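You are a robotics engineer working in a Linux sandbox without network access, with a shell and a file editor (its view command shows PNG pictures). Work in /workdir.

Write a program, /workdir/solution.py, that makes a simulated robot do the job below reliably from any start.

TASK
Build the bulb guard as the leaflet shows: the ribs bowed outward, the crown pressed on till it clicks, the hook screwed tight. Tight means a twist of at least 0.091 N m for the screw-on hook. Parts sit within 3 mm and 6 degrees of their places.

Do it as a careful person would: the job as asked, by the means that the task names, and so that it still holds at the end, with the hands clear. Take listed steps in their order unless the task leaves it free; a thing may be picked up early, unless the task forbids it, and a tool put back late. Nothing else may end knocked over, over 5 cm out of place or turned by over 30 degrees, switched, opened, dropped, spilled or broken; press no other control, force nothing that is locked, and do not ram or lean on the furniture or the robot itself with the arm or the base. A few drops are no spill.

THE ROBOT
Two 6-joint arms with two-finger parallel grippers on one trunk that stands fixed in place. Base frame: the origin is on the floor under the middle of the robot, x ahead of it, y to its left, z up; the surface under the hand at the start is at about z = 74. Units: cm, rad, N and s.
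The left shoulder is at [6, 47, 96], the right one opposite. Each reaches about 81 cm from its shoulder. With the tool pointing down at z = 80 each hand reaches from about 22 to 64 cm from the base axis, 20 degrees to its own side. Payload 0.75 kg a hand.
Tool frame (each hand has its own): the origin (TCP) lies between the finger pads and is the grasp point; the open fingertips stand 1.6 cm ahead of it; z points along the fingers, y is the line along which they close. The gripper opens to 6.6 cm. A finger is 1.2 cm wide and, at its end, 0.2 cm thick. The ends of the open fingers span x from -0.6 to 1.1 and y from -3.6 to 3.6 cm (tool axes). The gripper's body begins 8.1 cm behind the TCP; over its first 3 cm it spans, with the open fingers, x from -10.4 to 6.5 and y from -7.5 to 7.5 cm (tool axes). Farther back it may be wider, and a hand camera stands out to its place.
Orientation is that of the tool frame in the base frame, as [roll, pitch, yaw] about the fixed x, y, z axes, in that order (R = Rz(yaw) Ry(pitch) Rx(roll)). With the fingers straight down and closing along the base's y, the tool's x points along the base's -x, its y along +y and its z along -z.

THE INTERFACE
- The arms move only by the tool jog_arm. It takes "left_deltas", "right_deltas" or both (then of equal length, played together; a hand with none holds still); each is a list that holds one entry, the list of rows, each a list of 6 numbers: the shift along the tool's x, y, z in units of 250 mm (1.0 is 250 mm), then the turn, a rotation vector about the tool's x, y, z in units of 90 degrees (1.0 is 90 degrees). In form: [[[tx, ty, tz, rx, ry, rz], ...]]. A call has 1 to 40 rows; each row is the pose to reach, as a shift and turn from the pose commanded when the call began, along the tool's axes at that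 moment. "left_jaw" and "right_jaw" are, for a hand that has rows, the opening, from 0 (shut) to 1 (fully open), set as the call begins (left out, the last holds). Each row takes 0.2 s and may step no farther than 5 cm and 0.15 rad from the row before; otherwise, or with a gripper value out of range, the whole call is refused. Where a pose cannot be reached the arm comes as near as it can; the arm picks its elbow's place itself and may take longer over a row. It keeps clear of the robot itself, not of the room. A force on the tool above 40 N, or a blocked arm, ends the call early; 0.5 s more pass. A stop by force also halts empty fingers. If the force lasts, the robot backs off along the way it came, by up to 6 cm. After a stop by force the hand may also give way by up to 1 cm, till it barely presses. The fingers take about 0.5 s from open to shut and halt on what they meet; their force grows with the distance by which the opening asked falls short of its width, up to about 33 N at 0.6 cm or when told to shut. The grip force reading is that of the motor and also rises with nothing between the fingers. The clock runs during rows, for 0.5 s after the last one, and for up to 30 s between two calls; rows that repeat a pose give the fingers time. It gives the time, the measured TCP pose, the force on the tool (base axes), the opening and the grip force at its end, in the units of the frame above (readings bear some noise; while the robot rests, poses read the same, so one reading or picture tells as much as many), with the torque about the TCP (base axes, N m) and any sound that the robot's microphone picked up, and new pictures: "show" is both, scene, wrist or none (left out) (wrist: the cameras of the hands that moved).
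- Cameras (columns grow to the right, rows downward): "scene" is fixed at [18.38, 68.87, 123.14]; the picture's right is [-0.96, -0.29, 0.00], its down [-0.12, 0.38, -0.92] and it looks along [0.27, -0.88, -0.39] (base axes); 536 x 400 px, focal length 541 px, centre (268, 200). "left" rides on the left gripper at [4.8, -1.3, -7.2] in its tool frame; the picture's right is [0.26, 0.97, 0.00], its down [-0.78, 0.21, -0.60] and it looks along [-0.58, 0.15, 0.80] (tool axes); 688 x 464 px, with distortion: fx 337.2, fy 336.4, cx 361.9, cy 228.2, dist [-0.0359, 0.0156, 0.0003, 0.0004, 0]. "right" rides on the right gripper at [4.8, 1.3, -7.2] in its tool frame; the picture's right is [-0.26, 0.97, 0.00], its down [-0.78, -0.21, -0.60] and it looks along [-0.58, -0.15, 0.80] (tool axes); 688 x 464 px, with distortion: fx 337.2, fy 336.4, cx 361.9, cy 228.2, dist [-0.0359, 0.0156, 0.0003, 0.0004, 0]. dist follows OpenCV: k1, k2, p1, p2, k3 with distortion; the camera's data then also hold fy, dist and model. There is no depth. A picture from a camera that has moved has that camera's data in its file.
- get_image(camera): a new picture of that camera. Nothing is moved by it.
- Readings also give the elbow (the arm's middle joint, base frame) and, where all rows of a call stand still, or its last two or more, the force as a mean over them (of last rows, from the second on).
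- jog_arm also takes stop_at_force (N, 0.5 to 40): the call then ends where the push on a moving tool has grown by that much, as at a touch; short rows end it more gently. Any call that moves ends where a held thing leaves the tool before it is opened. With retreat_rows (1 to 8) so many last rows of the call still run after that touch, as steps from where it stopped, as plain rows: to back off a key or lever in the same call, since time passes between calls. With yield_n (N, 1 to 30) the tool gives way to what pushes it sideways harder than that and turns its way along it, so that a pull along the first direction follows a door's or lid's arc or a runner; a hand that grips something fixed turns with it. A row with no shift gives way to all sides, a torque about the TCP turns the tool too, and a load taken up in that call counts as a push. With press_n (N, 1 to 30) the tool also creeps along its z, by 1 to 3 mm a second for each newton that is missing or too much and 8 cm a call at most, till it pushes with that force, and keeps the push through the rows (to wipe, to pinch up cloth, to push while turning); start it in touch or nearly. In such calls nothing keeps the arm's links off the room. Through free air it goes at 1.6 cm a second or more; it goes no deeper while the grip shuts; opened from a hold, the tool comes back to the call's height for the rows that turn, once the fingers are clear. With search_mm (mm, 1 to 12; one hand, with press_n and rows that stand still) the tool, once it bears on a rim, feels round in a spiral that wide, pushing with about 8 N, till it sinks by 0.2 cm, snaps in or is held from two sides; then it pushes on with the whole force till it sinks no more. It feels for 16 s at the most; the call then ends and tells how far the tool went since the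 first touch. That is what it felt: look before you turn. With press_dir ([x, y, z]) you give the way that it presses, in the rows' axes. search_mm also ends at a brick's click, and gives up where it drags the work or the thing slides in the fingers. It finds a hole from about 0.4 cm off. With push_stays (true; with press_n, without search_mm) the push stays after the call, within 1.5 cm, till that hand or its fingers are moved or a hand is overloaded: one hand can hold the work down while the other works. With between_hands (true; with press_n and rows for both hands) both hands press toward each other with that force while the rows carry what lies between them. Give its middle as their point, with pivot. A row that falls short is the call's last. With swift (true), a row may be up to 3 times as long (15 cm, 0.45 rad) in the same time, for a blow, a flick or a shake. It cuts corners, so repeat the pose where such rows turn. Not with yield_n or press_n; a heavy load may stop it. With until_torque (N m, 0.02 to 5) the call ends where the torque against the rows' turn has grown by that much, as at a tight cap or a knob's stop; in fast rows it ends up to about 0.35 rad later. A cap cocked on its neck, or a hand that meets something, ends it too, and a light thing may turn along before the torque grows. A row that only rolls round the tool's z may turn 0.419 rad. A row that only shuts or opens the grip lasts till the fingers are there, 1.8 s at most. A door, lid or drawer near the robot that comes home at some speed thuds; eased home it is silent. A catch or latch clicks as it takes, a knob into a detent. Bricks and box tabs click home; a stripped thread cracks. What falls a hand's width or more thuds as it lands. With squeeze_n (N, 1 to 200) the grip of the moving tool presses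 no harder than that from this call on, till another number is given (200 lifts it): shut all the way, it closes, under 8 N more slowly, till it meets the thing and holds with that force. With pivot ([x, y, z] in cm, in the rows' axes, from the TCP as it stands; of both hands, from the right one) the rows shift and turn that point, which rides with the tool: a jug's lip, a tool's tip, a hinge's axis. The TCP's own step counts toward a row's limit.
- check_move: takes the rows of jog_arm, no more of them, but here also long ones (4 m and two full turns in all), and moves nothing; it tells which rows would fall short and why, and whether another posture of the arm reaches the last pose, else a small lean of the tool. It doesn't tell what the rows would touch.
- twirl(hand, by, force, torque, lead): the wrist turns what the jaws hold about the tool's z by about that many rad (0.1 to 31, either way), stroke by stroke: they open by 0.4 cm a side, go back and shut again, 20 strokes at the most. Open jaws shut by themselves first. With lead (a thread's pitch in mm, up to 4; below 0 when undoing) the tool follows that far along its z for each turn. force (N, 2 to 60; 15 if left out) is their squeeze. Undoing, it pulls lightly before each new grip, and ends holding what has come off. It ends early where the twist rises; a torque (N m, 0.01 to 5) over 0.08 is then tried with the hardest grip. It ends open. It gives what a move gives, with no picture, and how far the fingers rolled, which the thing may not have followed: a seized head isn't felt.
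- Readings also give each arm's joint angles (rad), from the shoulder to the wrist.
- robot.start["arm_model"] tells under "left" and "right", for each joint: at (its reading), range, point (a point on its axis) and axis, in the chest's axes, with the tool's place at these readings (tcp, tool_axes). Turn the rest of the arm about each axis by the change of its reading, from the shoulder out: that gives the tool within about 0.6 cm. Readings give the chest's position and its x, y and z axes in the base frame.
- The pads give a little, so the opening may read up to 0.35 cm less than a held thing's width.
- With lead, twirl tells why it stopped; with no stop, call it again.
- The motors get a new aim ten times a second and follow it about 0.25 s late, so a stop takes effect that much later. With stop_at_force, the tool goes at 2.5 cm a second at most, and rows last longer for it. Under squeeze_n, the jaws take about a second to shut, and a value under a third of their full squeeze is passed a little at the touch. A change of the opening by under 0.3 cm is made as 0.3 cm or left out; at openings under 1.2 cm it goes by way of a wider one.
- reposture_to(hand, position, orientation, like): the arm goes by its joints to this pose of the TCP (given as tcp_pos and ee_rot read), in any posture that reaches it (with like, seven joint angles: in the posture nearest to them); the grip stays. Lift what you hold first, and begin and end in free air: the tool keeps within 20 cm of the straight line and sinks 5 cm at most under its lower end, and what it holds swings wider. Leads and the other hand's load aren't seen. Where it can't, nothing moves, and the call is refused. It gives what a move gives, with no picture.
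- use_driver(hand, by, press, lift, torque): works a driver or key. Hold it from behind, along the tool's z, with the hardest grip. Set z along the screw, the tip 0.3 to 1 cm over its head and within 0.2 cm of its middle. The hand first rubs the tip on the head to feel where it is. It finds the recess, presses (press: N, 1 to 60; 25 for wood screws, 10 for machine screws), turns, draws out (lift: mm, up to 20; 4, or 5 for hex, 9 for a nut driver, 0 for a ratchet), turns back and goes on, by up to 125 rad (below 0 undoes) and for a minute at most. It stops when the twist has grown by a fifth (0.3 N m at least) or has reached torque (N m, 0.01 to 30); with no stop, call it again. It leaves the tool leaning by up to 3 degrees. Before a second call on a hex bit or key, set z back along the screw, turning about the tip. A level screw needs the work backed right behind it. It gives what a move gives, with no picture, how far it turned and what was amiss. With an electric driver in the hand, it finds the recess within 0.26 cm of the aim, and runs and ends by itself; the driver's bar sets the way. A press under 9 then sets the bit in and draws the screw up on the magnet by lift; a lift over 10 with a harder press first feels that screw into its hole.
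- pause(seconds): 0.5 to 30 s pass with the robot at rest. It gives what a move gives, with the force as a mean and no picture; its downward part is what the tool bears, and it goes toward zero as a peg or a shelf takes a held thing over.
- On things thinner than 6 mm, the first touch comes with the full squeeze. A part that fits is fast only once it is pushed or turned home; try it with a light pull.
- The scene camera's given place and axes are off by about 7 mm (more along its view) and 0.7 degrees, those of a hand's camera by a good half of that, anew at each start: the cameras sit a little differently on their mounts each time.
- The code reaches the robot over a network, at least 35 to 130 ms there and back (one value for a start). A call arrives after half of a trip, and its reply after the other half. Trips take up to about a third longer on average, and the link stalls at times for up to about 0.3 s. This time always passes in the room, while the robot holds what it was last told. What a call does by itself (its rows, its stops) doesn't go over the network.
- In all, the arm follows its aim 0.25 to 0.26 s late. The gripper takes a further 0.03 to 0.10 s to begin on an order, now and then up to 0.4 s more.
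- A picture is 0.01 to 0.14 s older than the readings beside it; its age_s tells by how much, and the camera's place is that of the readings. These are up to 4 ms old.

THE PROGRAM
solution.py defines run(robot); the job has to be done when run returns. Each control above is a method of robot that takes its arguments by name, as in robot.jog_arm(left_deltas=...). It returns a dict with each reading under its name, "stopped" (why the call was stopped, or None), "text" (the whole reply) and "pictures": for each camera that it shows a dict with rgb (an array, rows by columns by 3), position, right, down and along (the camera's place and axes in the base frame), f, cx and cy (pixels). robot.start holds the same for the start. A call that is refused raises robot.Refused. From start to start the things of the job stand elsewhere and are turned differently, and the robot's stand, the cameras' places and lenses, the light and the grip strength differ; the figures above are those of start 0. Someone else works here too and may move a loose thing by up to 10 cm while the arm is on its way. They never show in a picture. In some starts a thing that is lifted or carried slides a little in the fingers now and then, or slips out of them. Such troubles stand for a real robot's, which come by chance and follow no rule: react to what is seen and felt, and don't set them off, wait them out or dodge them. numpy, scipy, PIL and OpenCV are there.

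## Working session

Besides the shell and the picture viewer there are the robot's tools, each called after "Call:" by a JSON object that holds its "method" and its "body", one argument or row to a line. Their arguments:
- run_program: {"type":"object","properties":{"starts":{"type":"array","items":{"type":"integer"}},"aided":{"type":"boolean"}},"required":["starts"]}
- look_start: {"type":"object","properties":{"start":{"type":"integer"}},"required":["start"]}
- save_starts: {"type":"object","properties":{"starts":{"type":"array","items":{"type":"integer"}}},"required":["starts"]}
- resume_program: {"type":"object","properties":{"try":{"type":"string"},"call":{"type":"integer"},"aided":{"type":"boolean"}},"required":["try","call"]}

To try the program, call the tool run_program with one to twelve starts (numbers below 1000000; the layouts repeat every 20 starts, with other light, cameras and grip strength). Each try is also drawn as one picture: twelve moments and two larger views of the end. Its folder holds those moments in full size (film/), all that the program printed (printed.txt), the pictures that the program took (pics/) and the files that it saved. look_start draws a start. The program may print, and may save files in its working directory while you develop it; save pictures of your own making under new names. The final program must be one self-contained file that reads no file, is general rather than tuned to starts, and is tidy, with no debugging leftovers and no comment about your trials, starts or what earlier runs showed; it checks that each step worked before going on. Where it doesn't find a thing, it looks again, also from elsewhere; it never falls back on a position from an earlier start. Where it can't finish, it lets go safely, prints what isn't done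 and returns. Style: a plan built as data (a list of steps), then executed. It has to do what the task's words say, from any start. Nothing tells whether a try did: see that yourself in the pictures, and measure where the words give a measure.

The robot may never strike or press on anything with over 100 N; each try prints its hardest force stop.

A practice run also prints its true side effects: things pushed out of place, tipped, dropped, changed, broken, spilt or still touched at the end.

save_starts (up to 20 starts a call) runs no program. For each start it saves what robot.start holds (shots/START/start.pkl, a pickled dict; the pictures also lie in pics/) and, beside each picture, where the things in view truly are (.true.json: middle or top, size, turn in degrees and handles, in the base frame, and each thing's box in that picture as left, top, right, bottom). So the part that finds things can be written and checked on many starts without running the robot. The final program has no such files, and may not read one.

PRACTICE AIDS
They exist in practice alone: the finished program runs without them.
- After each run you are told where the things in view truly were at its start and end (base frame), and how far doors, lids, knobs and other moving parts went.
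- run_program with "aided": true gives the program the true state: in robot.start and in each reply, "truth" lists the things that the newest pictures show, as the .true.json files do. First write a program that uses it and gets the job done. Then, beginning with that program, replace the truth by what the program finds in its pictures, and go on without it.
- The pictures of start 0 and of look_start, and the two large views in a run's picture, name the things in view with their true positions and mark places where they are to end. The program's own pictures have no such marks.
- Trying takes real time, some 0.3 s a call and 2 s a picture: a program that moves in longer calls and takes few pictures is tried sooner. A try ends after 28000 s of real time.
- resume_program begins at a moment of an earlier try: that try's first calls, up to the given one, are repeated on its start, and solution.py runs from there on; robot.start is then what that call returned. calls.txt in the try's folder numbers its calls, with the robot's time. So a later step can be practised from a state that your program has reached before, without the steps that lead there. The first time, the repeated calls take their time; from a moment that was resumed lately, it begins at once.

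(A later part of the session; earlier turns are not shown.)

View /workdir/runs/071_start241/film.png

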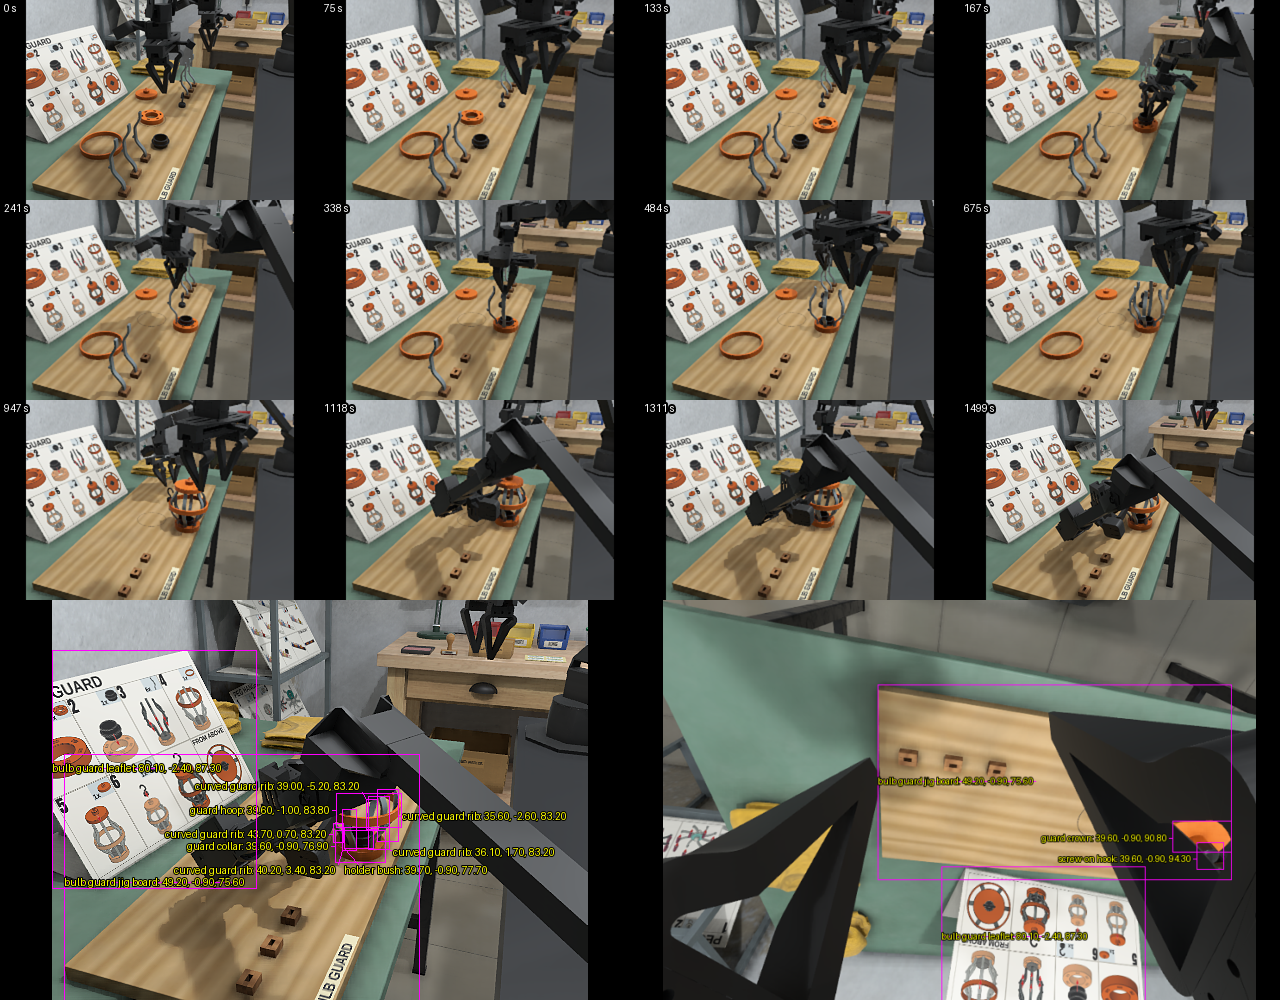

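View /workdir/runs/071_start243/film.png

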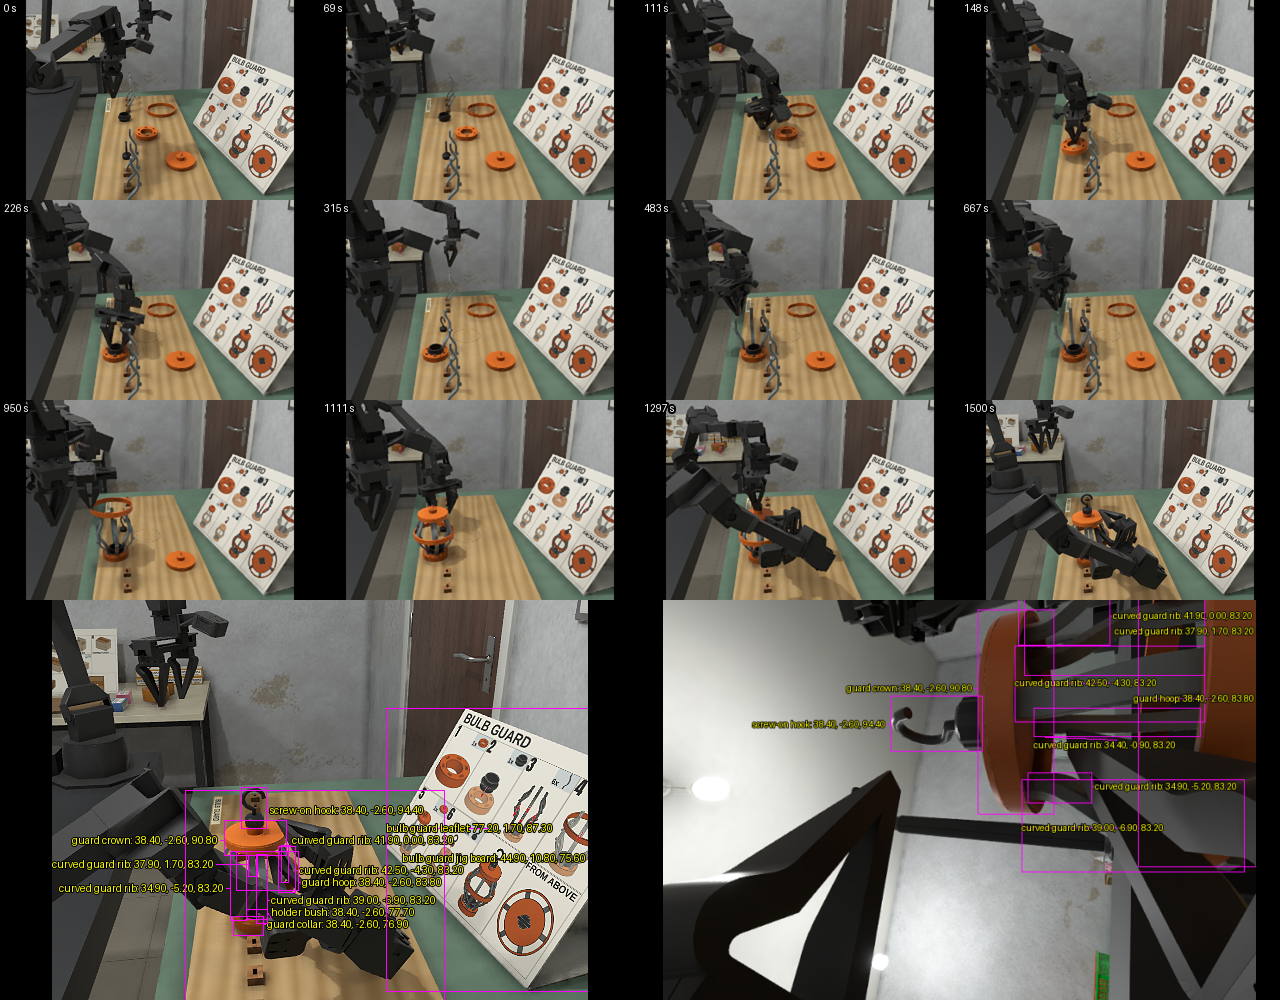

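```bash
cd /workdir; wc -l src/*.py; cat src/d_arm.py
```

```text
   244 src/a_geometry.py
   177 src/b_pictures.py
   291 src/c_belief.py
   204 src/d_arm.py
   229 src/e_cell.py
   441 src/f_hands.py
   579 src/g_job.py
    40 src/h_plan.py
  2205 total
# ---------------------------------------------------------------- moving an arm

# How far each motor's aim has to lead its joint before the joint follows, going up and going down.
LEAD = {1: np.array([3, -1, -1, 2, 8, 3]) * 1e-3, -1: np.array([-3, -36, -13, -2, -7, -3]) * 1e-3}
LEARNING = np.array([0.6, 0.7, 0.4, 0.5, 0.4, 0.5])
STIFFNESS = np.array([43, 265, 227, 10, 37, 10]) * 100.0  # N cm per rad
FULL_OPENING = 6.6
LEAN = 3.0
POSTURES = np.array([[0.8, 0.6, 1.5, turn, 1.3, 0.0] for turn in (1.3, -1.3)])


class Trouble(Exception):
    """A step did not go as planned."""


class Arm:
    """Moves one arm by its joints, leading each of them by its own friction and sag."""

    def __init__(self, cell, hand):
        self.cell, self.belief, self.hand = cell, cell.belief, hand
        self.chain, self.camera = cell.belief.chains[hand], hand + " camera"
        self.lead = {way: lead.copy() for way, lead in LEAD.items()}
        self.aim, self.leading = self.angles.copy(), False

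    @property
    def angles(self):
        return self.belief.angles[self.hand]

    @property
    def opening(self):
        return self.belief.opening[self.hand]

    @property
    def tool(self):
        return self.belief.where(self.hand)

    @property
    def rolled(self):
        return self.angles @ self.chain.roll

    @property
    def sag(self):
        """The lead that leaves each joint in the middle of its friction."""
        return (self.lead[1] + self.lead[-1]) / 2

    @property
    def load(self):
        return next((name for name in self.belief.things() if self.belief.parent[name] == self.hand), None)

    @property
    def point(self):
        """The held part's origin, or else the fingertips, in the tool's frame."""
        return self.belief.local[self.load][:3, 3] if self.load else TIP

    def joints_for(self, goal, near=None, lean=0.0):
        """The encoder angles that put the true tool at the goal, or None where it is out of reach.

        Just beyond reach the tool may lean toward the shoulder by so many degrees.
        """
        offsets, pivot = self.belief.local[self.hand + " joints"], apply(goal, self.point)
        axis = np.cross(apply(goal, self.chain.wrist) - pivot, self.chain.points[1] - pivot)
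        for angle in np.arange(0, lean + 0.1, 0.25) * DEG if self.spare(goal) < 1 else [0]:
            tool = pose(rotation(axis / np.linalg.norm(axis) * angle), pivot) @ shift(*-pivot) @ goal
            for seed in ([self.angles, *POSTURES] if near is None else [near]) * bool(self.spare(tool) > 0.1):
                q, miss = self.chain.solve(tool @ inverse(self.belief.local[self.hand]), seed + offsets)
                if miss < 0.02 and self.room(q - offsets) > 0:
                    return q - offsets
        return None

    def room(self, q):
        """How much reach is left (cm), or the like for the joint that is nearest to its end."""
        points = self.chain.links(q)[2]
        stretch = self.chain.reach - np.linalg.norm(points[4] - points[1])
        ends = np.minimum(q - self.chain.limits[:, 0], self.chain.limits[:, 1] - q)
        return min(np.sign(q[2] - 0.2) * stretch - 0.33, 10 * (ends.min() - 0.06), 10 * (q[4] - 0.15))

    def spare(self, tool):
        """How much farther than this pose the arm reaches."""
        return self.chain.reach - np.linalg.norm(apply(tool, self.chain.wrist) - self.chain.points[1])

    def tool_at(self, q):
        return self.chain.forward(q + self.belief.local[self.hand + " joints"]) @ self.belief.local[self.hand]

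    def send(self, aims, opening=None, **options):
        origin = inverse(self.chain.forward(self.aim))
        rows = [(untwist(origin @ self.chain.forward(q)) / [25, 25, 25, *[np.pi / 2] * 3]).tolist() for q in aims]
        options[self.hand + "_deltas"] = [rows]
        if opening is not None:
            options[self.hand + "_jaw"] = float(np.clip(opening / FULL_OPENING, 0, 1))
        reply = self.cell.call("jog_arm", **options)
        self.aim, self.leading = aims[-1], True
        if reply["stopped"] or "press_n" in options:
            self.aim = self.angles.copy()
        elif "short by" in reply["text"]:
            self.reposture(self.angles)
            raise Trouble(f"the {self.hand} arm fell short of its way")
        return reply

    def follow(self, path, pace=2.0, free=True, least=3e-4, **options):
        """Runs through these joint angles; in free air it also learns each joint's lead."""
        aims, last, middle = [self.aim], self.angles, self.sag
        for q in path:
            way = np.sign(q - last) * (np.abs(q - last) > least)
            lead = np.where(way > 0, self.lead[1], np.where(way < 0, self.lead[-1], middle))
            q = np.where(way != 0, q, last)
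            for aim, longest in ((last + 0.85 * lead + 0.15 * middle, 4.0), (q + lead, pace))[len(aims) > 1:]:
                step = untwist(inverse(self.chain.forward(aims[-1])) @ self.chain.forward(aim))
                count = max(np.linalg.norm(step[:3]) / longest, np.abs(aim - aims[-1]).sum() / 0.14, 1e-6)
                aims += list(np.linspace(aims[-1], aim, int(np.ceil(count)) + 1)[1:])
            last = q
        if np.abs(aims[-1] - aims[-2]).max() > 0.015:
            aims[-1:] = [aims[-2] + t * (aims[-1] - aims[-2]) for t in (0.55, 0.85, 1)]
        for first in range(1, len(aims), 40):
            reply = self.send(aims[first:first + 40], **options)
            if reply["stopped"]:
                raise Trouble(f"the {self.hand} arm was stopped: {reply['stopped']}")
        if free:
            for sign, lead in self.lead.items():
                learnt = np.clip(self.aim - self.angles, LEAD[sign] - 0.035, LEAD[sign] + 0.035)
                lead[way == sign] += LEARNING[way == sign] * (learnt - lead)[way == sign]
        return reply

    def move(self, goal, lean=LEAN, **options):
        """Goes straight to the goal."""
        here, path = self.tool, [self.angles]
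        step = untwist(inverse(here) @ goal)
        count = int(max(np.linalg.norm(step[:3]) / 1.5, np.linalg.norm(step[3:]) / 0.15)) + 1
        for t in np.arange(1, count + 1) / count:
            path.append(self.joints_for(between(here, goal, t), path[-1], lean))
            if path[-1] is None:
                raise Trouble(f"the {self.hand} arm cannot reach {np.round(goal[:3, 3])}")
        return self.follow(path[1:], **options)

    def nudge(self, target, **options):
        """Moves the arm's point a short way to a target, with the three big joints alone if they reach."""
        at = apply(self.tool, self.point)
        _, axes, points = self.chain.links(self.angles + self.belief.local[self.hand + " joints"])
        q = self.angles + np.r_[np.linalg.solve(np.cross(axes, at - points)[:3].T, target - at), 0, 0, 0]
        if self.room(q) < -0.05:
            return self.move(shift(*(target - at)) @ self.tool, **options)
        return self.follow([q], **options)

    def settle(self, target, within=0.1, tries=3):
        for _ in range(tries):
            if np.linalg.norm(target - apply(self.tool, self.point)) > within:
                self.nudge(target, pace=0.5)

    def grip(self, opening, rows=3):
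        """Sets the jaws (cm) while the joints rest."""
        rest = self.angles + self.sag
        way = np.linspace(self.aim, rest, int(np.abs(rest - self.aim).sum() / 0.07) + 2)[1:-1]
        self.send([*way] + [rest] * rows, opening)
        self.leading = False

    def relax(self):
        """Takes the lead off the motors, under which a waiting arm would creep on."""
        if self.leading:
            self.grip(None, rows=1)

    def roll(self, by, step, **options):
        """Turns the hand about its own axis, by so much in each row; says whether it was stopped."""
        aim, roll = self.aim, self.chain.roll
        turns = np.linspace(0, by, min(int(abs(by) / step), 39) + 2)[1:]
        stopped = self.send([aim + turn * roll for turn in turns], **options)["stopped"]
        if stopped:
            self.send([aim + (self.rolled - aim @ roll) * roll] * 2)
        return bool(stopped)

    def inch(self, by):
        """Rolls the hand on a little and waits there; returns the twist against it (N m)."""
        aim = self.aim + by * self.chain.roll
        return -self.tool[:3, 2] @ self.send([(self.aim + aim) / 2] + [aim] * 6)[self.hand + "_wrist_torque"]

    def screw(self, by, force):
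        """Rolls the hand under a steady push downward, and then takes the push off."""
        aims = [self.aim + turn * self.chain.roll for turn in np.linspace(0, by, 10 + int(5 * abs(by)))]
        self.send(aims, press_n=force, press_dir=(-self.tool[2, :3]).tolist())
        self.reposture(self.angles)

    def push(self, force, wiggle=0.0):
        """Pushes down for a moment, each joint led by its own share, so that nothing is pushed aside."""
        _, axes, points = self.chain.links(self.angles + self.belief.local[self.hand + " joints"])
        levers = -np.cross(axes, apply(self.tool, self.point) - points)[:, 2]
        touch = self.angles + self.sag + (self.lead[1] - self.lead[-1]) / 2 * np.clip(levers / 10, -1, 1)
        turns = wiggle * np.array([0, 0, 1, 1, -1, -1, 1, 1, -1, -1, 0, 0])
        self.send([touch + min(row / 4, 1) * force * levers / STIFFNESS + turn * self.chain.roll
                   for row, turn in enumerate(turns)])
        self.grip(None)

    def reposture(self, q):
        """Goes to these angles by an absolute order, which also makes the motors' aim known again."""
        aim = q + self.sag
        goal = self.chain.forward(aim)
        self.cell.call("reposture_to", hand=self.hand, position=goal[:3, 3].tolist(),
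                       orientation=Rotation.from_matrix(goal[:3, :3]).as_euler("xyz").tolist(),
                       like=np.insert(aim, 2, 0).tolist())
        self.aim, self.leading = aim, False


def upright(at, yaw=0.0, lean=0.0, toward=None):
    """A tool pose that points down; its tip is swung by lean toward an azimuth (by default the yaw)."""
    toward = yaw if toward is None else toward
    swing = about("z", toward) @ about("y", -lean) @ about("z", yaw - toward)
    return shift(*at) @ swing @ pose(DOWN)
```

```bash
cd /workdir; cat src/f_hands.py
```

```text
# ---------------------------------------------------------------- handling parts

SIDE = {"left": 1, "right": -1}
OTHER = {"left": "right", "right": "left"}
LOOSE = ("collar", "crown", "hoop", "bush", "hook")
IN_HAND = np.array([0.01, 0.003, 0.02, 0.05 * DEG, 0.05 * DEG, 0.1 * DEG])
GRIPPED = np.array([0.1, 0.2, 0.05, 2 * DEG, 1 * DEG, 2 * DEG])
RADIUS = {"collar": 3.9, "bush": 2.5, "hoop": 5.9, "crown": 4.3, "hook": 1.7, "rib": 0.0}
KEEP_AWAY = {"bush": 7.5, "hoop": 13.0, "crown": 14.5, "hook": 14.0}  # from where the guard is built
VANTAGES = [(30, (58, 48, 70, 35), (0, 30, -30, 60)), (36, (75, 62, 50), (50, -50, 0))]  # distance, steeps, sides


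class NoGrip(Trouble):
    """No hand can take a part in a way that suits its goal."""


def pinch(at, yaw, lean=0.0):
    """The tool pose with the fingertips at this point, leaning about the line along which they close."""
    return upright(at, yaw, lean) @ shift(*-TIP)


def grips(at, every, yaws=(0,)):
    """Tool poses all around a part, each with its lean."""
    return [(about("z", turn) @ shift(z=0.008 * abs(lean)) @ pinch(at, yaw, lean), abs(lean))
            for turn in range(0, 360, every) for yaw in yaws for lean in (0, 8, -8, 16, -16, 26, -26)]


def side_grips(at, slants, awkwardness=0):
    """Tool poses on all four sides of a bar, slanted by so much from its axis."""
    return [(shift(*at) @ about("z", turn) @ about("y", slant) @ pinch((0, 0, -0.25), yaw),
             abs(slant - 90) + awkwardness) for turn in range(0, 360, 90) for slant in slants for yaw in (0, 180)]


def turned(place, every):
    return [place @ about("z", turn) for turn in range(0, 360, every)]


def flat(local):
    return shift(*local[:2, 3]) @ about("z", heading(local))


# What the opening may read in a hold, how far the fingers open for it, and the grips in the part's frame.
Grasp = namedtuple("Grasp", "narrowest widest opening grips")
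RIB_GRIP, BOW_GRIPS = pinch((0.75, 0, 11.2), 0), side_grips((2.2, 0, 8.1), (90, 105, 120))
GRASP = {"collar": Grasp(1.45, 1.95, 3.6, grips((3.0, 0, 0.45), 30, (90, -90))),
         "bush": Grasp(3.65, 4.2, 5.8, grips((0, 0, 1.7), 30)),
         "rib": Grasp(0.65, 1.15, 3.0, [(RIB_GRIP, 0)]),
         "hoop": Grasp(0.12, 0.55, 2.4, grips((5.74, 0, 0.5), 60, (90, -90))),
         "crown": Grasp(2.0, 2.5, 4.2, grips((0, 0, 1.45), 30)),
         "hook": Grasp(2.15, 2.7, 4.6, grips((-0.24, 0, 0.22), 180)),
         "guard": Grasp(2.0, 2.5, 4.2, grips((0, 0, 14.5), 30)),
         "lying rib": Grasp(0.2, 1.15, 2.4, BOW_GRIPS + side_grips((0, 0, 1.5), (90, 105, 120), 16)
                            + side_grips((0.48, 0, 12.9), (60, 75, 90, 105, 120), 60))}


class Handler(Cell):
    """Finds parts, picks them up and sets them down."""

    def __init__(self, robot):
        super().__init__(robot)
        self.site, self.clicked = np.eye(4), False
        self.haunts = {}  # for each part, the places from or to which it has been carried

    def upper_first(self):
        return sorted(self.arms.values(), key=lambda arm: -arm.tool[2, 3])

    def aside(self, hand):
        goal = upright((26, 28 * SIDE[hand], self.belief.where("board")[2, 3] + 27), -25 * SIDE[hand])
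        if np.linalg.norm(self.arms[hand].tool[:3, 3] - goal[:3, 3]) > 4:
            self.travel(hand, goal)

    def rest(self, hand):
        if not self.arms[hand].load:
            self.aside(hand)

    def view(self, hand, target, distance, steeps=(80, 65, 50), sides=(0, 30, -30, 60, -60)):
        """Brings a free hand's camera to where it sees this point ahead of its fingertips."""
        arm, room = self.arms[hand], self.obstacles(hand)
        aim = self.mounts[hand] @ about("x", 17)
        outward = np.arctan2(*(target - arm.chain.points[0])[1::-1]) / DEG
        for steep, side in itertools.product(steeps, sides):
            camera = shift(*target) @ about("z", outward + side - 90) @ about("x", -90 - steep) @ shift(z=-distance)
            goal = camera @ about("z", 180) @ inverse(aim)
            if room.clearance(goal, FULL_OPENING) > 3 and arm.joints_for(goal) is not None:
                self.travel(hand, goal, FULL_OPENING)
                return True
        return False

    def lose(self, name, why):
        self.belief.missing.add(name)
        raise Trouble(f"the {name} {why}")

    def spot_lying(self, rib, hand, target):
        """Searches for a rib that lies near this point, in the newest picture and two from other sides."""
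        belief, pictures = self.belief, self.pictures
        for side in (1, -1):
            former = f"former camera {side}"
            belief.put(former, pictures[0].camera, np.eye(4), spread())
            belief.attach(former, "board", spread())
            pictures[0].camera = former
            if self.view(hand, target, 27, (50, 60, 40), side * np.array([55, 70, 40, 25])):
                self.look(hand)
                pictures = self.pictures + pictures
        self.pictures = pictures
        poses = belief.lying_ribs(pictures) if len(pictures) > 1 else []
        return self.which(rib, "board", poses, TUMBLED / 2, 0.75, 6) is not None

    def find(self, name):
        """Looks for a part, first where it was last known and then all along the board."""
        belief = self.belief
        near = np.clip(belief.where(name, "board")[:2, 3], (-8, -30), (8, 30)) if name in belief.local else (0, 0)
        spots = sorted(itertools.product((-7, 7), (-28, -10, 10, 28)), key=lambda spot: abs(spot[1] - near[1]))
        for number, (x, y) in enumerate([near, near] + spots):
            target = apply(belief.where("board"), (x, y, 2))
            free = [hand for hand in (HANDS if target[1] >= 0 else HANDS[::-1]) if not self.arms[hand].load]
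            hand = free[-1] if number == 1 and abs(target[1]) < 12 else free[0]
            self.rest(OTHER[hand])
            if self.view(hand, target, *VANTAGES[number % 2]):
                self.look(hand)
                if (any(self.which(name, parent, [local], spread(0.15, 0.3, 3, 3), 0.75, 8) is not None
                        for parent, local in self.haunts.get(name, {}).items())
                        or (self.spot_lying(name, hand, target) if name in RIBS else self.spot(name, propped=True))):
                    debug("found", name, belief.parent[name], belief.local[name][:3, 3], tilt(belief.local[name]), "view", number, show=True)  # DEBUG
                    return
        raise Trouble(f"the {name} is nowhere to be seen")

    def back_off(self, arm):
        """Opens a hand unless it carries a part, and draws it away from what it is close to."""
        name = arm.load
        if name:
            arm.grip(0.0)
        if name and arm.opening < 0.12:
            self.disown(name)
        if not arm.load:
            arm.grip(arm.opening + 1.0)
        if abs(arm.rolled) > 2.95:
            arm.roll(-0.15 * np.sign(arm.rolled), 0.15)
        for _ in range(3):
            if self.obstacles(arm.hand).clearance(arm.tool, arm.opening) < 1.2:
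                arm.move(shift(z=1.5) @ arm.tool if arm.load else arm.tool @ shift(z=-2), 5 * LEAN, pace=0.7)

    def disown(self, name):
        self.belief.put(name, "board", flat(self.belief.where(name, "board")), spread())
        self.belief.missing.add(name)
        self.restlessness.pop(name, None)

    def recover(self):
        """Gets the hands clear and finds again what has gone astray."""
        belief = self.belief
        if "board" not in belief.things():
            return
        for arm in self.upper_first():
            self.back_off(arm)
            name = arm.load
            if name and not (self.look(arm.hand).get(name, True) and self.is_held_well(name)):
                self.shed(name)
        if "collar" in belief.things() and not self.holder("collar"):
            belief.put("collar", "board", flat(belief.local["collar"]), spread(0.3, yaw=3))
        for name in sorted(belief.missing, key=lambda name: name != "collar"):
            self.find(name)

    def has_fallen(self, name):
        return name in RIBS and not self.holder(name) and tilt(self.belief.where(name)) > 45

    def is_held_across(self, name):
        return name in RIBS and self.holder(name) and apply(inverse(self.belief.local[name]), TIP)[2] < 9.5

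    def is_held_well(self, name):
        return self.is_held_across(name) or (tilt(self.belief.local[name]) > 140
                                             and self.opening_suits(self.holder(name), name))

    def grasp(self, name):
        if name == "collar" and self.clicked:
            return GRASP["guard"]
        return GRASP["lying rib" if self.has_fallen(name) else kind(name)]

    def opening_suits(self, hand, name):
        return self.grasp(name).narrowest < self.arms[hand].opening < self.grasp(name).widest

    def best_grip(self, hand, name, candidates, goals):
        """The worth, grip and goal that best suit both the part where it is and the part at that goal."""
        arm, here = self.arms[hand], self.belief.where(name)
        room = self.obstacles(hand, [*self.belief.family(name), OTHER[hand]])

        def worth(tool):
            if arm.spare(shift(z=2.5) @ tool) < -0.8 or tool[2, 2] > -0.5:
                return -np.inf
            body = min(room.for_body(shift(z=z) @ tool) for z in (0, 3))
            fingers = room.for_fingers(tool, self.grasp(name).opening)
            q = arm.joints_for(shift(z=2.5) @ tool, lean=LEAN) if body > 0.8 and fingers > 0.15 else None
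            if q is None:
                return -np.inf
            return min(body, 4) + 3 * min(fingers, 1) + min(arm.room(q), 2 * arm.spare(tool) - 1, 2.5) - 0.3 * abs(q[5])

        ranked = sorted(((0 if self.holder(name) else worth(here @ grip) - lean / 8), k)
                        for k, (grip, lean) in enumerate(candidates))
        best = (-np.inf, None, None)
        for at_start, k in ranked[::-1]:
            if at_start + 8.5 <= best[0] or np.isinf(at_start):
                break
            for goal in goals:
                total = at_start + worth(goal @ candidates[k][0])
                if total > best[0]:
                    best = (total, candidates[k][0], goal)
        return best

    def take(self, name, goals, most_lean=90):
        """Picks a part up with the hand and grip that suit one of its goals best; returns hand and goal."""
        belief, hand = self.belief, self.holder(name)
        if hand:
            options = {hand: self.best_grip(hand, name, [(belief.where(hand, name), 0)], goals)}
        else:
            candidates = [(grip, lean) for grip, lean in self.grasp(name).grips if lean <= most_lean]
            options = {hand: self.best_grip(hand, name, candidates, goals) for hand in HANDS}
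        hand = max(options, key=lambda hand: options[hand][0])
        _, grip, goal = options[hand]
        if grip is None:
            raise NoGrip(f"no hand has a grip on the {name}")
        if not self.holder(name):
            self.rest(OTHER[hand])
            self.close_on(hand, name, grip)
            self.haunts.setdefault(name, {}).setdefault(belief.parent[name], belief.local[name])
            belief.attach(name, hand, GRIPPED)
            self.restlessness[name] = IN_HAND
            self.arms[hand].move(shift(z=2.5) @ self.arms[hand].tool, 2 * LEAN, pace=0.7)
            self.look(hand)
        return hand, goal

    def fetch(self, name, goals, most_lean=90):
        """Takes a part; one that lies awkwardly is first set down at a better place."""
        try:
            return self.take(name, goals, most_lean)
        except NoGrip:
            self.park(name)
            return self.take(name, goals, most_lean)

    def close_on(self, hand, name, grip):
        """Comes down on a part, looking on the way, and shuts the fingers on it."""
        arm, belief = self.arms[hand], self.belief
        hover = max(z for z in (2.5, 4.0, 6.0) if z == 2.5 or arm.spare(shift(z=z) @ belief.where(name) @ grip) > 1)
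        for height in (hover, 2.4, 0.0):
            goal = shift(z=height) @ belief.where(name) @ grip
            if height == hover:
                self.travel(hand, goal, self.grasp(name).opening)
            else:
                arm.move(goal, pace=1.0)
                arm.settle(apply(goal, TIP), 0.15)
            if not self.look(hand).get(name, height == 0):
                if self.holder(name):
                    raise Trouble(f"the {hand} camera does not see the {name} in the other hand")
                self.lose(name, "is not where it was")
        arm.settle(apply(belief.where(name) @ grip, TIP), 0.15)
        arm.grip(0.0, rows=5)
        if not self.opening_suits(hand, name):
            raise Trouble(f"the {hand} hand did not get the {name} (opening {arm.opening} cm)")

    def pick_up_lying(self, rib):
        """Takes a fallen rib below its top; one that offers only its tip is first laid down at a freer place."""
        belief = self.belief
        hand, _ = self.take(rib, [belief.where(rib)])
        if self.is_held_across(rib):
            return
        arm, room, held = self.arms[hand], self.obstacles(hand), belief.where(hand, rib)
        cloud = apply(belief.where(rib), MESHES["rib"].cloud)
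        centred = shift(*-cloud.mean(0)[:2], 0.3 - cloud[:, 2].min()) @ belief.where(rib)
        places = [belief.where("board") @ shift(x, y) @ about("z", yaw) @ centred
                  for x in (-7, -3, 1, 5) for y in range(-24, 25, 4) for yaw in range(0, 360, 45)]
        places = [place for place in places if room.clearance(shift(z=2) @ place @ held, 3) > 2
                  and room.tree.query(apply(place, MESHES["rib"].cloud))[0].min() > 2 and arm.spare(place @ held) > 2
                  and arm.joints_for(place @ held) is not None]
        place = self.best_grip(hand, rib, BOW_GRIPS, places)[2]
        if place is None:
            raise Trouble(f"there is no freer place for the {rib}")
        self.travel(hand, shift(z=2.5) @ place @ held)
        arm.move(place @ held, pace=0.5, free=False)
        self.abandon(rib)
        self.find(rib)
        self.take(rib, [belief.where(rib)])

    def hand_over(self, name):
        """Holds a rib up, so that the other hand can take it by its top."""
        belief, giver = self.belief, self.arms[self.holder(name)]
        taker, held = self.arms[OTHER[giver.hand]], belief.where(giver.hand, name)
        self.rest(taker.hand)
        room = self.obstacles(giver.hand, [taker.hand])

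        def worth(place):
            given = giver.joints_for(place @ held)
            taken = None if given is None else taker.joints_for(shift(z=6) @ place @ RIB_GRIP)
            if taken is None:
                return -np.inf
            clear = min(room.clearance(place @ held, 3), room.for_body(place @ held @ shift(z=-8)))
            return min(giver.room(given), taker.room(taken), clear, 4) - abs(given[3]) - 10 * (clear < 1.5)

        places = itertools.product((30, 35, 40), range(-18, 19, 6), belief.where("board")[2, 3] + [12, 20])
        place = max((shift(*at) @ about("z", turn) for at in places for turn in range(0, 360, 20)), key=worth)
        self.travel(giver.hand, place @ held)
        self.look(giver.hand)
        belief.loosen(giver.hand, spread(0.5, 0.5, 1, 1))
        self.close_on(taker.hand, name, RIB_GRIP)
        belief.attach(name, taker.hand, GRIPPED)
        giver.grip(2.6)
        giver.move(giver.tool @ shift(z=-4), pace=1.0)
        self.aside(taker.hand)
        self.aside(giver.hand)

    def bring(self, name, onto, seat, heights, cameras=()):
        """Brings a held part to these heights over its seat on another thing, looking at each of them."""
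        belief, hand = self.belief, self.holder(name)
        arm = self.arms[hand]
        if onto != "board":
            self.haunts[name][onto] = seat
        for height in heights:
            goal = shift(z=height) @ belief.where(onto) @ seat @ belief.where(hand, name)
            if np.linalg.norm(untwist(inverse(arm.tool) @ goal) * (1, 1, 1, 10, 10, 10)) > 3.8:
                self.travel(hand, goal)
            else:
                arm.move(goal, pace=1.0)
                arm.settle(apply(goal, arm.point))
            self.check(name, onto, cameras)

    def check(self, name, onto, cameras):
        """Looks whether a held part, and what it is to go on, are as believed."""
        seen, base = self.look(self.holder(name), *cameras), self.belief.root(onto)
        if not (seen.get(name, True) and self.opening_suits(self.holder(name), name)):
            raise Trouble(f"the {name} has shifted in the fingers")
        if base != "board" and not seen.get(base, True):
            self.lose(base, "is not where it was")

    def sink(self, name, onto, seat, depth, attempts, is_home, mouth=lambda: 0, cameras=(), coax=0):
        """Touches a held part down lightly around an opening, so far over its seat, till it is home.

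        A part that keeps catching in the opening's mouth is coaxed with a wiggle under this force.
        """
        belief, hand = self.belief, self.holder(name)
        arm = self.arms[hand]

        def place(x, y, z):
            return belief.where(onto) @ seat @ shift(x, y, z)

        def offset():
            return (inverse(seat) @ belief.where(name, onto))[:3, 3]

        def is_over():
            return np.linalg.norm(offset()[:2]) < 0.6

        # An arm that is held up by what it touches slides away from its shoulder.
        outward = (place(0, 0, 0)[:3, 3] - arm.chain.points[1]) @ place(0, 0, 0)[:3, :2]
        slides, stalls = [0.15 * outward / np.linalg.norm(outward)], 0
        for attempt in itertools.count(attempts[0]):
            reached = min(offset()[2], depth)
            if reached < depth - 0.3 and stalls < 2 and is_over():
                aim, stalls = np.zeros(2), stalls + 1
                arm.move(place(0, 0, reached - 0.3) @ belief.where(hand, name), pace=0.2, free=False)
            elif attempt > attempts[-1]:
                return False
            else:
                around = 0.02 * np.sqrt(attempt) * np.array([np.cos(2.4 * attempt), np.sin(2.4 * attempt)])
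                aim, stalls, reached = mouth() + around - 0.6 * np.mean(slides, 0), 0, depth
                arm.move(place(*aim, depth + 0.4) @ belief.where(hand, name), pace=0.5, free=False)
                arm.settle(place(*aim, depth + 0.3)[:3, 3])
            first = aim  # DEBUG
            while reached > -0.1:
                arm.nudge(place(*aim, max(reached - 0.35, -0.2))[:3, 3], pace=0.2, free=False)
                if offset()[2] > reached - 0.15:
                    break
                reached = offset()[2]
                aim = aim * (reached > depth - 0.3)
            landed = offset()  # DEBUG
            self.check(name, onto, cameras)
            debug("sink", name, hand, attempt, "aim", first, "landed", landed, "seen", offset(), "tilt", untwist(inverse(seat) @ belief.where(name, onto))[3:] / DEG, "mouth", mouth(), "call", self.n)  # DEBUG
            if offset()[2] > depth - 0.3:
                slides.append(np.clip(offset()[:2] - aim, -0.3, 0.3))
                if coax and attempt > 1 and np.abs(offset()[:2]).max() < 0.15:
                    before = belief.where(onto)[:2, 3]  # DEBUG
                    arm.push(coax, wiggle=0.05)
                    belief.loosen(onto, spread(0.2, yaw=2))
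                    self.check(name, onto, cameras)
                    debug("coaxed", offset(), "moved", belief.where(onto)[:2, 3] - before)  # DEBUG
            if is_over() and is_home(offset()):
                return True

    def let_go(self, name, parent, local, sigma, opening):
        """Opens the hand on a part that now rests at this pose, draws back and looks whether it does."""
        belief, hand = self.belief, self.holder(name)
        arm = self.arms[hand]
        arm.grip(opening)
        self.restlessness.pop(name)
        belief.put(name, parent, local, sigma)
        top = max(apply(belief.where(other), MESHES[kind(other)].cloud)[:, 2].max()
                  for other in belief.family(belief.root(name)))
        arm.move(shift(z=max(top + 1.0 - apply(arm.tool, TIP)[2], 3.0)) @ arm.tool, 4 * LEAN, pace=1.0)
        if not self.look(hand).get(name, False):
            self.lose(name, "is not where it was let go")

    def put_down(self, name, goal):
        """Stands a held part on the board."""
        arm, belief = self.arms[self.holder(name)], self.belief
        seat = inverse(belief.where("board")) @ goal
        self.bring(name, "board", seat, (2.4, 0.6))
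        arm.nudge((belief.where("board") @ seat)[:3, 3] - (0, 0, 0.2), pace=0.3, free=False)
        self.let_go(name, "board", flat(belief.where(name, "board")), spread(0.15, yaw=2), arm.opening + 1.6)

    def free_spot(self, name, hands, height=9.0, inset=3.0):
        """A place on the board for a part: near it, free, and within easy reach of one of these hands."""
        belief, radius = self.belief, RADIUS[kind(name)]
        board, here = belief.where("board"), belief.where(name, "board")[:2, 3]
        others = np.vstack([apply(belief.where(other, "board"), MESHES[kind(other)].cloud)
                            for other in belief.things() if other not in (name, "board")])
        low, tall = cKDTree(others[:, :2]), cKDTree(np.vstack([others[others[:, 2] > 8, :2], [[99, 99]]]))

        def worth(spot):
            reach = max(self.arms[hand].spare(board @ upright((*spot, height))) for hand in hands)
            margins = (low.query(spot)[0] - radius - 2, tall.query(spot)[0] - (8 if radius else 4), reach - 1.5,
                       np.linalg.norm(spot - self.site[:2, 3]) - KEEP_AWAY.get(name, 0), 1.5)
            return min(margins) - 0.03 * np.linalg.norm(spot - here)

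        spots = itertools.product(*[np.arange(radius + inset - half, half - radius - inset) for half in BOARD_HALF])
        return board @ shift(*max(np.array(list(spots)), key=worth))

    def park(self, name):
        """Moves a part to a free place on the board."""
        spot = self.free_spot(name, [self.holder(name)] if self.holder(name) else HANDS)
        self.put_down(name, self.take(name, turned(spot, 30))[1])

    def shed(self, name):
        """Lets a part go just over a free place, however it hangs in the fingers."""
        belief, hand = self.belief, self.holder(name)
        arm, place = self.arms[hand], belief.where(name)
        lowest = apply(place, MESHES[kind(name)].cloud)[:, 2].min()
        spot = self.free_spot(name, [hand], arm.tool[2, 3] - lowest + 3, 11 if name in RIBS else 4)
        self.travel(hand, shift(*spot[:3, 3] - (*place[:2, 3], lowest - 2.5)) @ arm.tool)
        arm.move(shift(z=-2.1) @ arm.tool, pace=0.4, free=False)
        self.abandon(name)

    def abandon(self, name):
        """Opens the hand on a part that may tip or roll, and so has to be looked for again."""
        arm = self.arms[self.holder(name)]
        arm.grip(arm.opening + 1.6)
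        self.disown(name)
        arm.move(shift(z=6) @ arm.tool, 5 * LEAN, pace=1.0)
```

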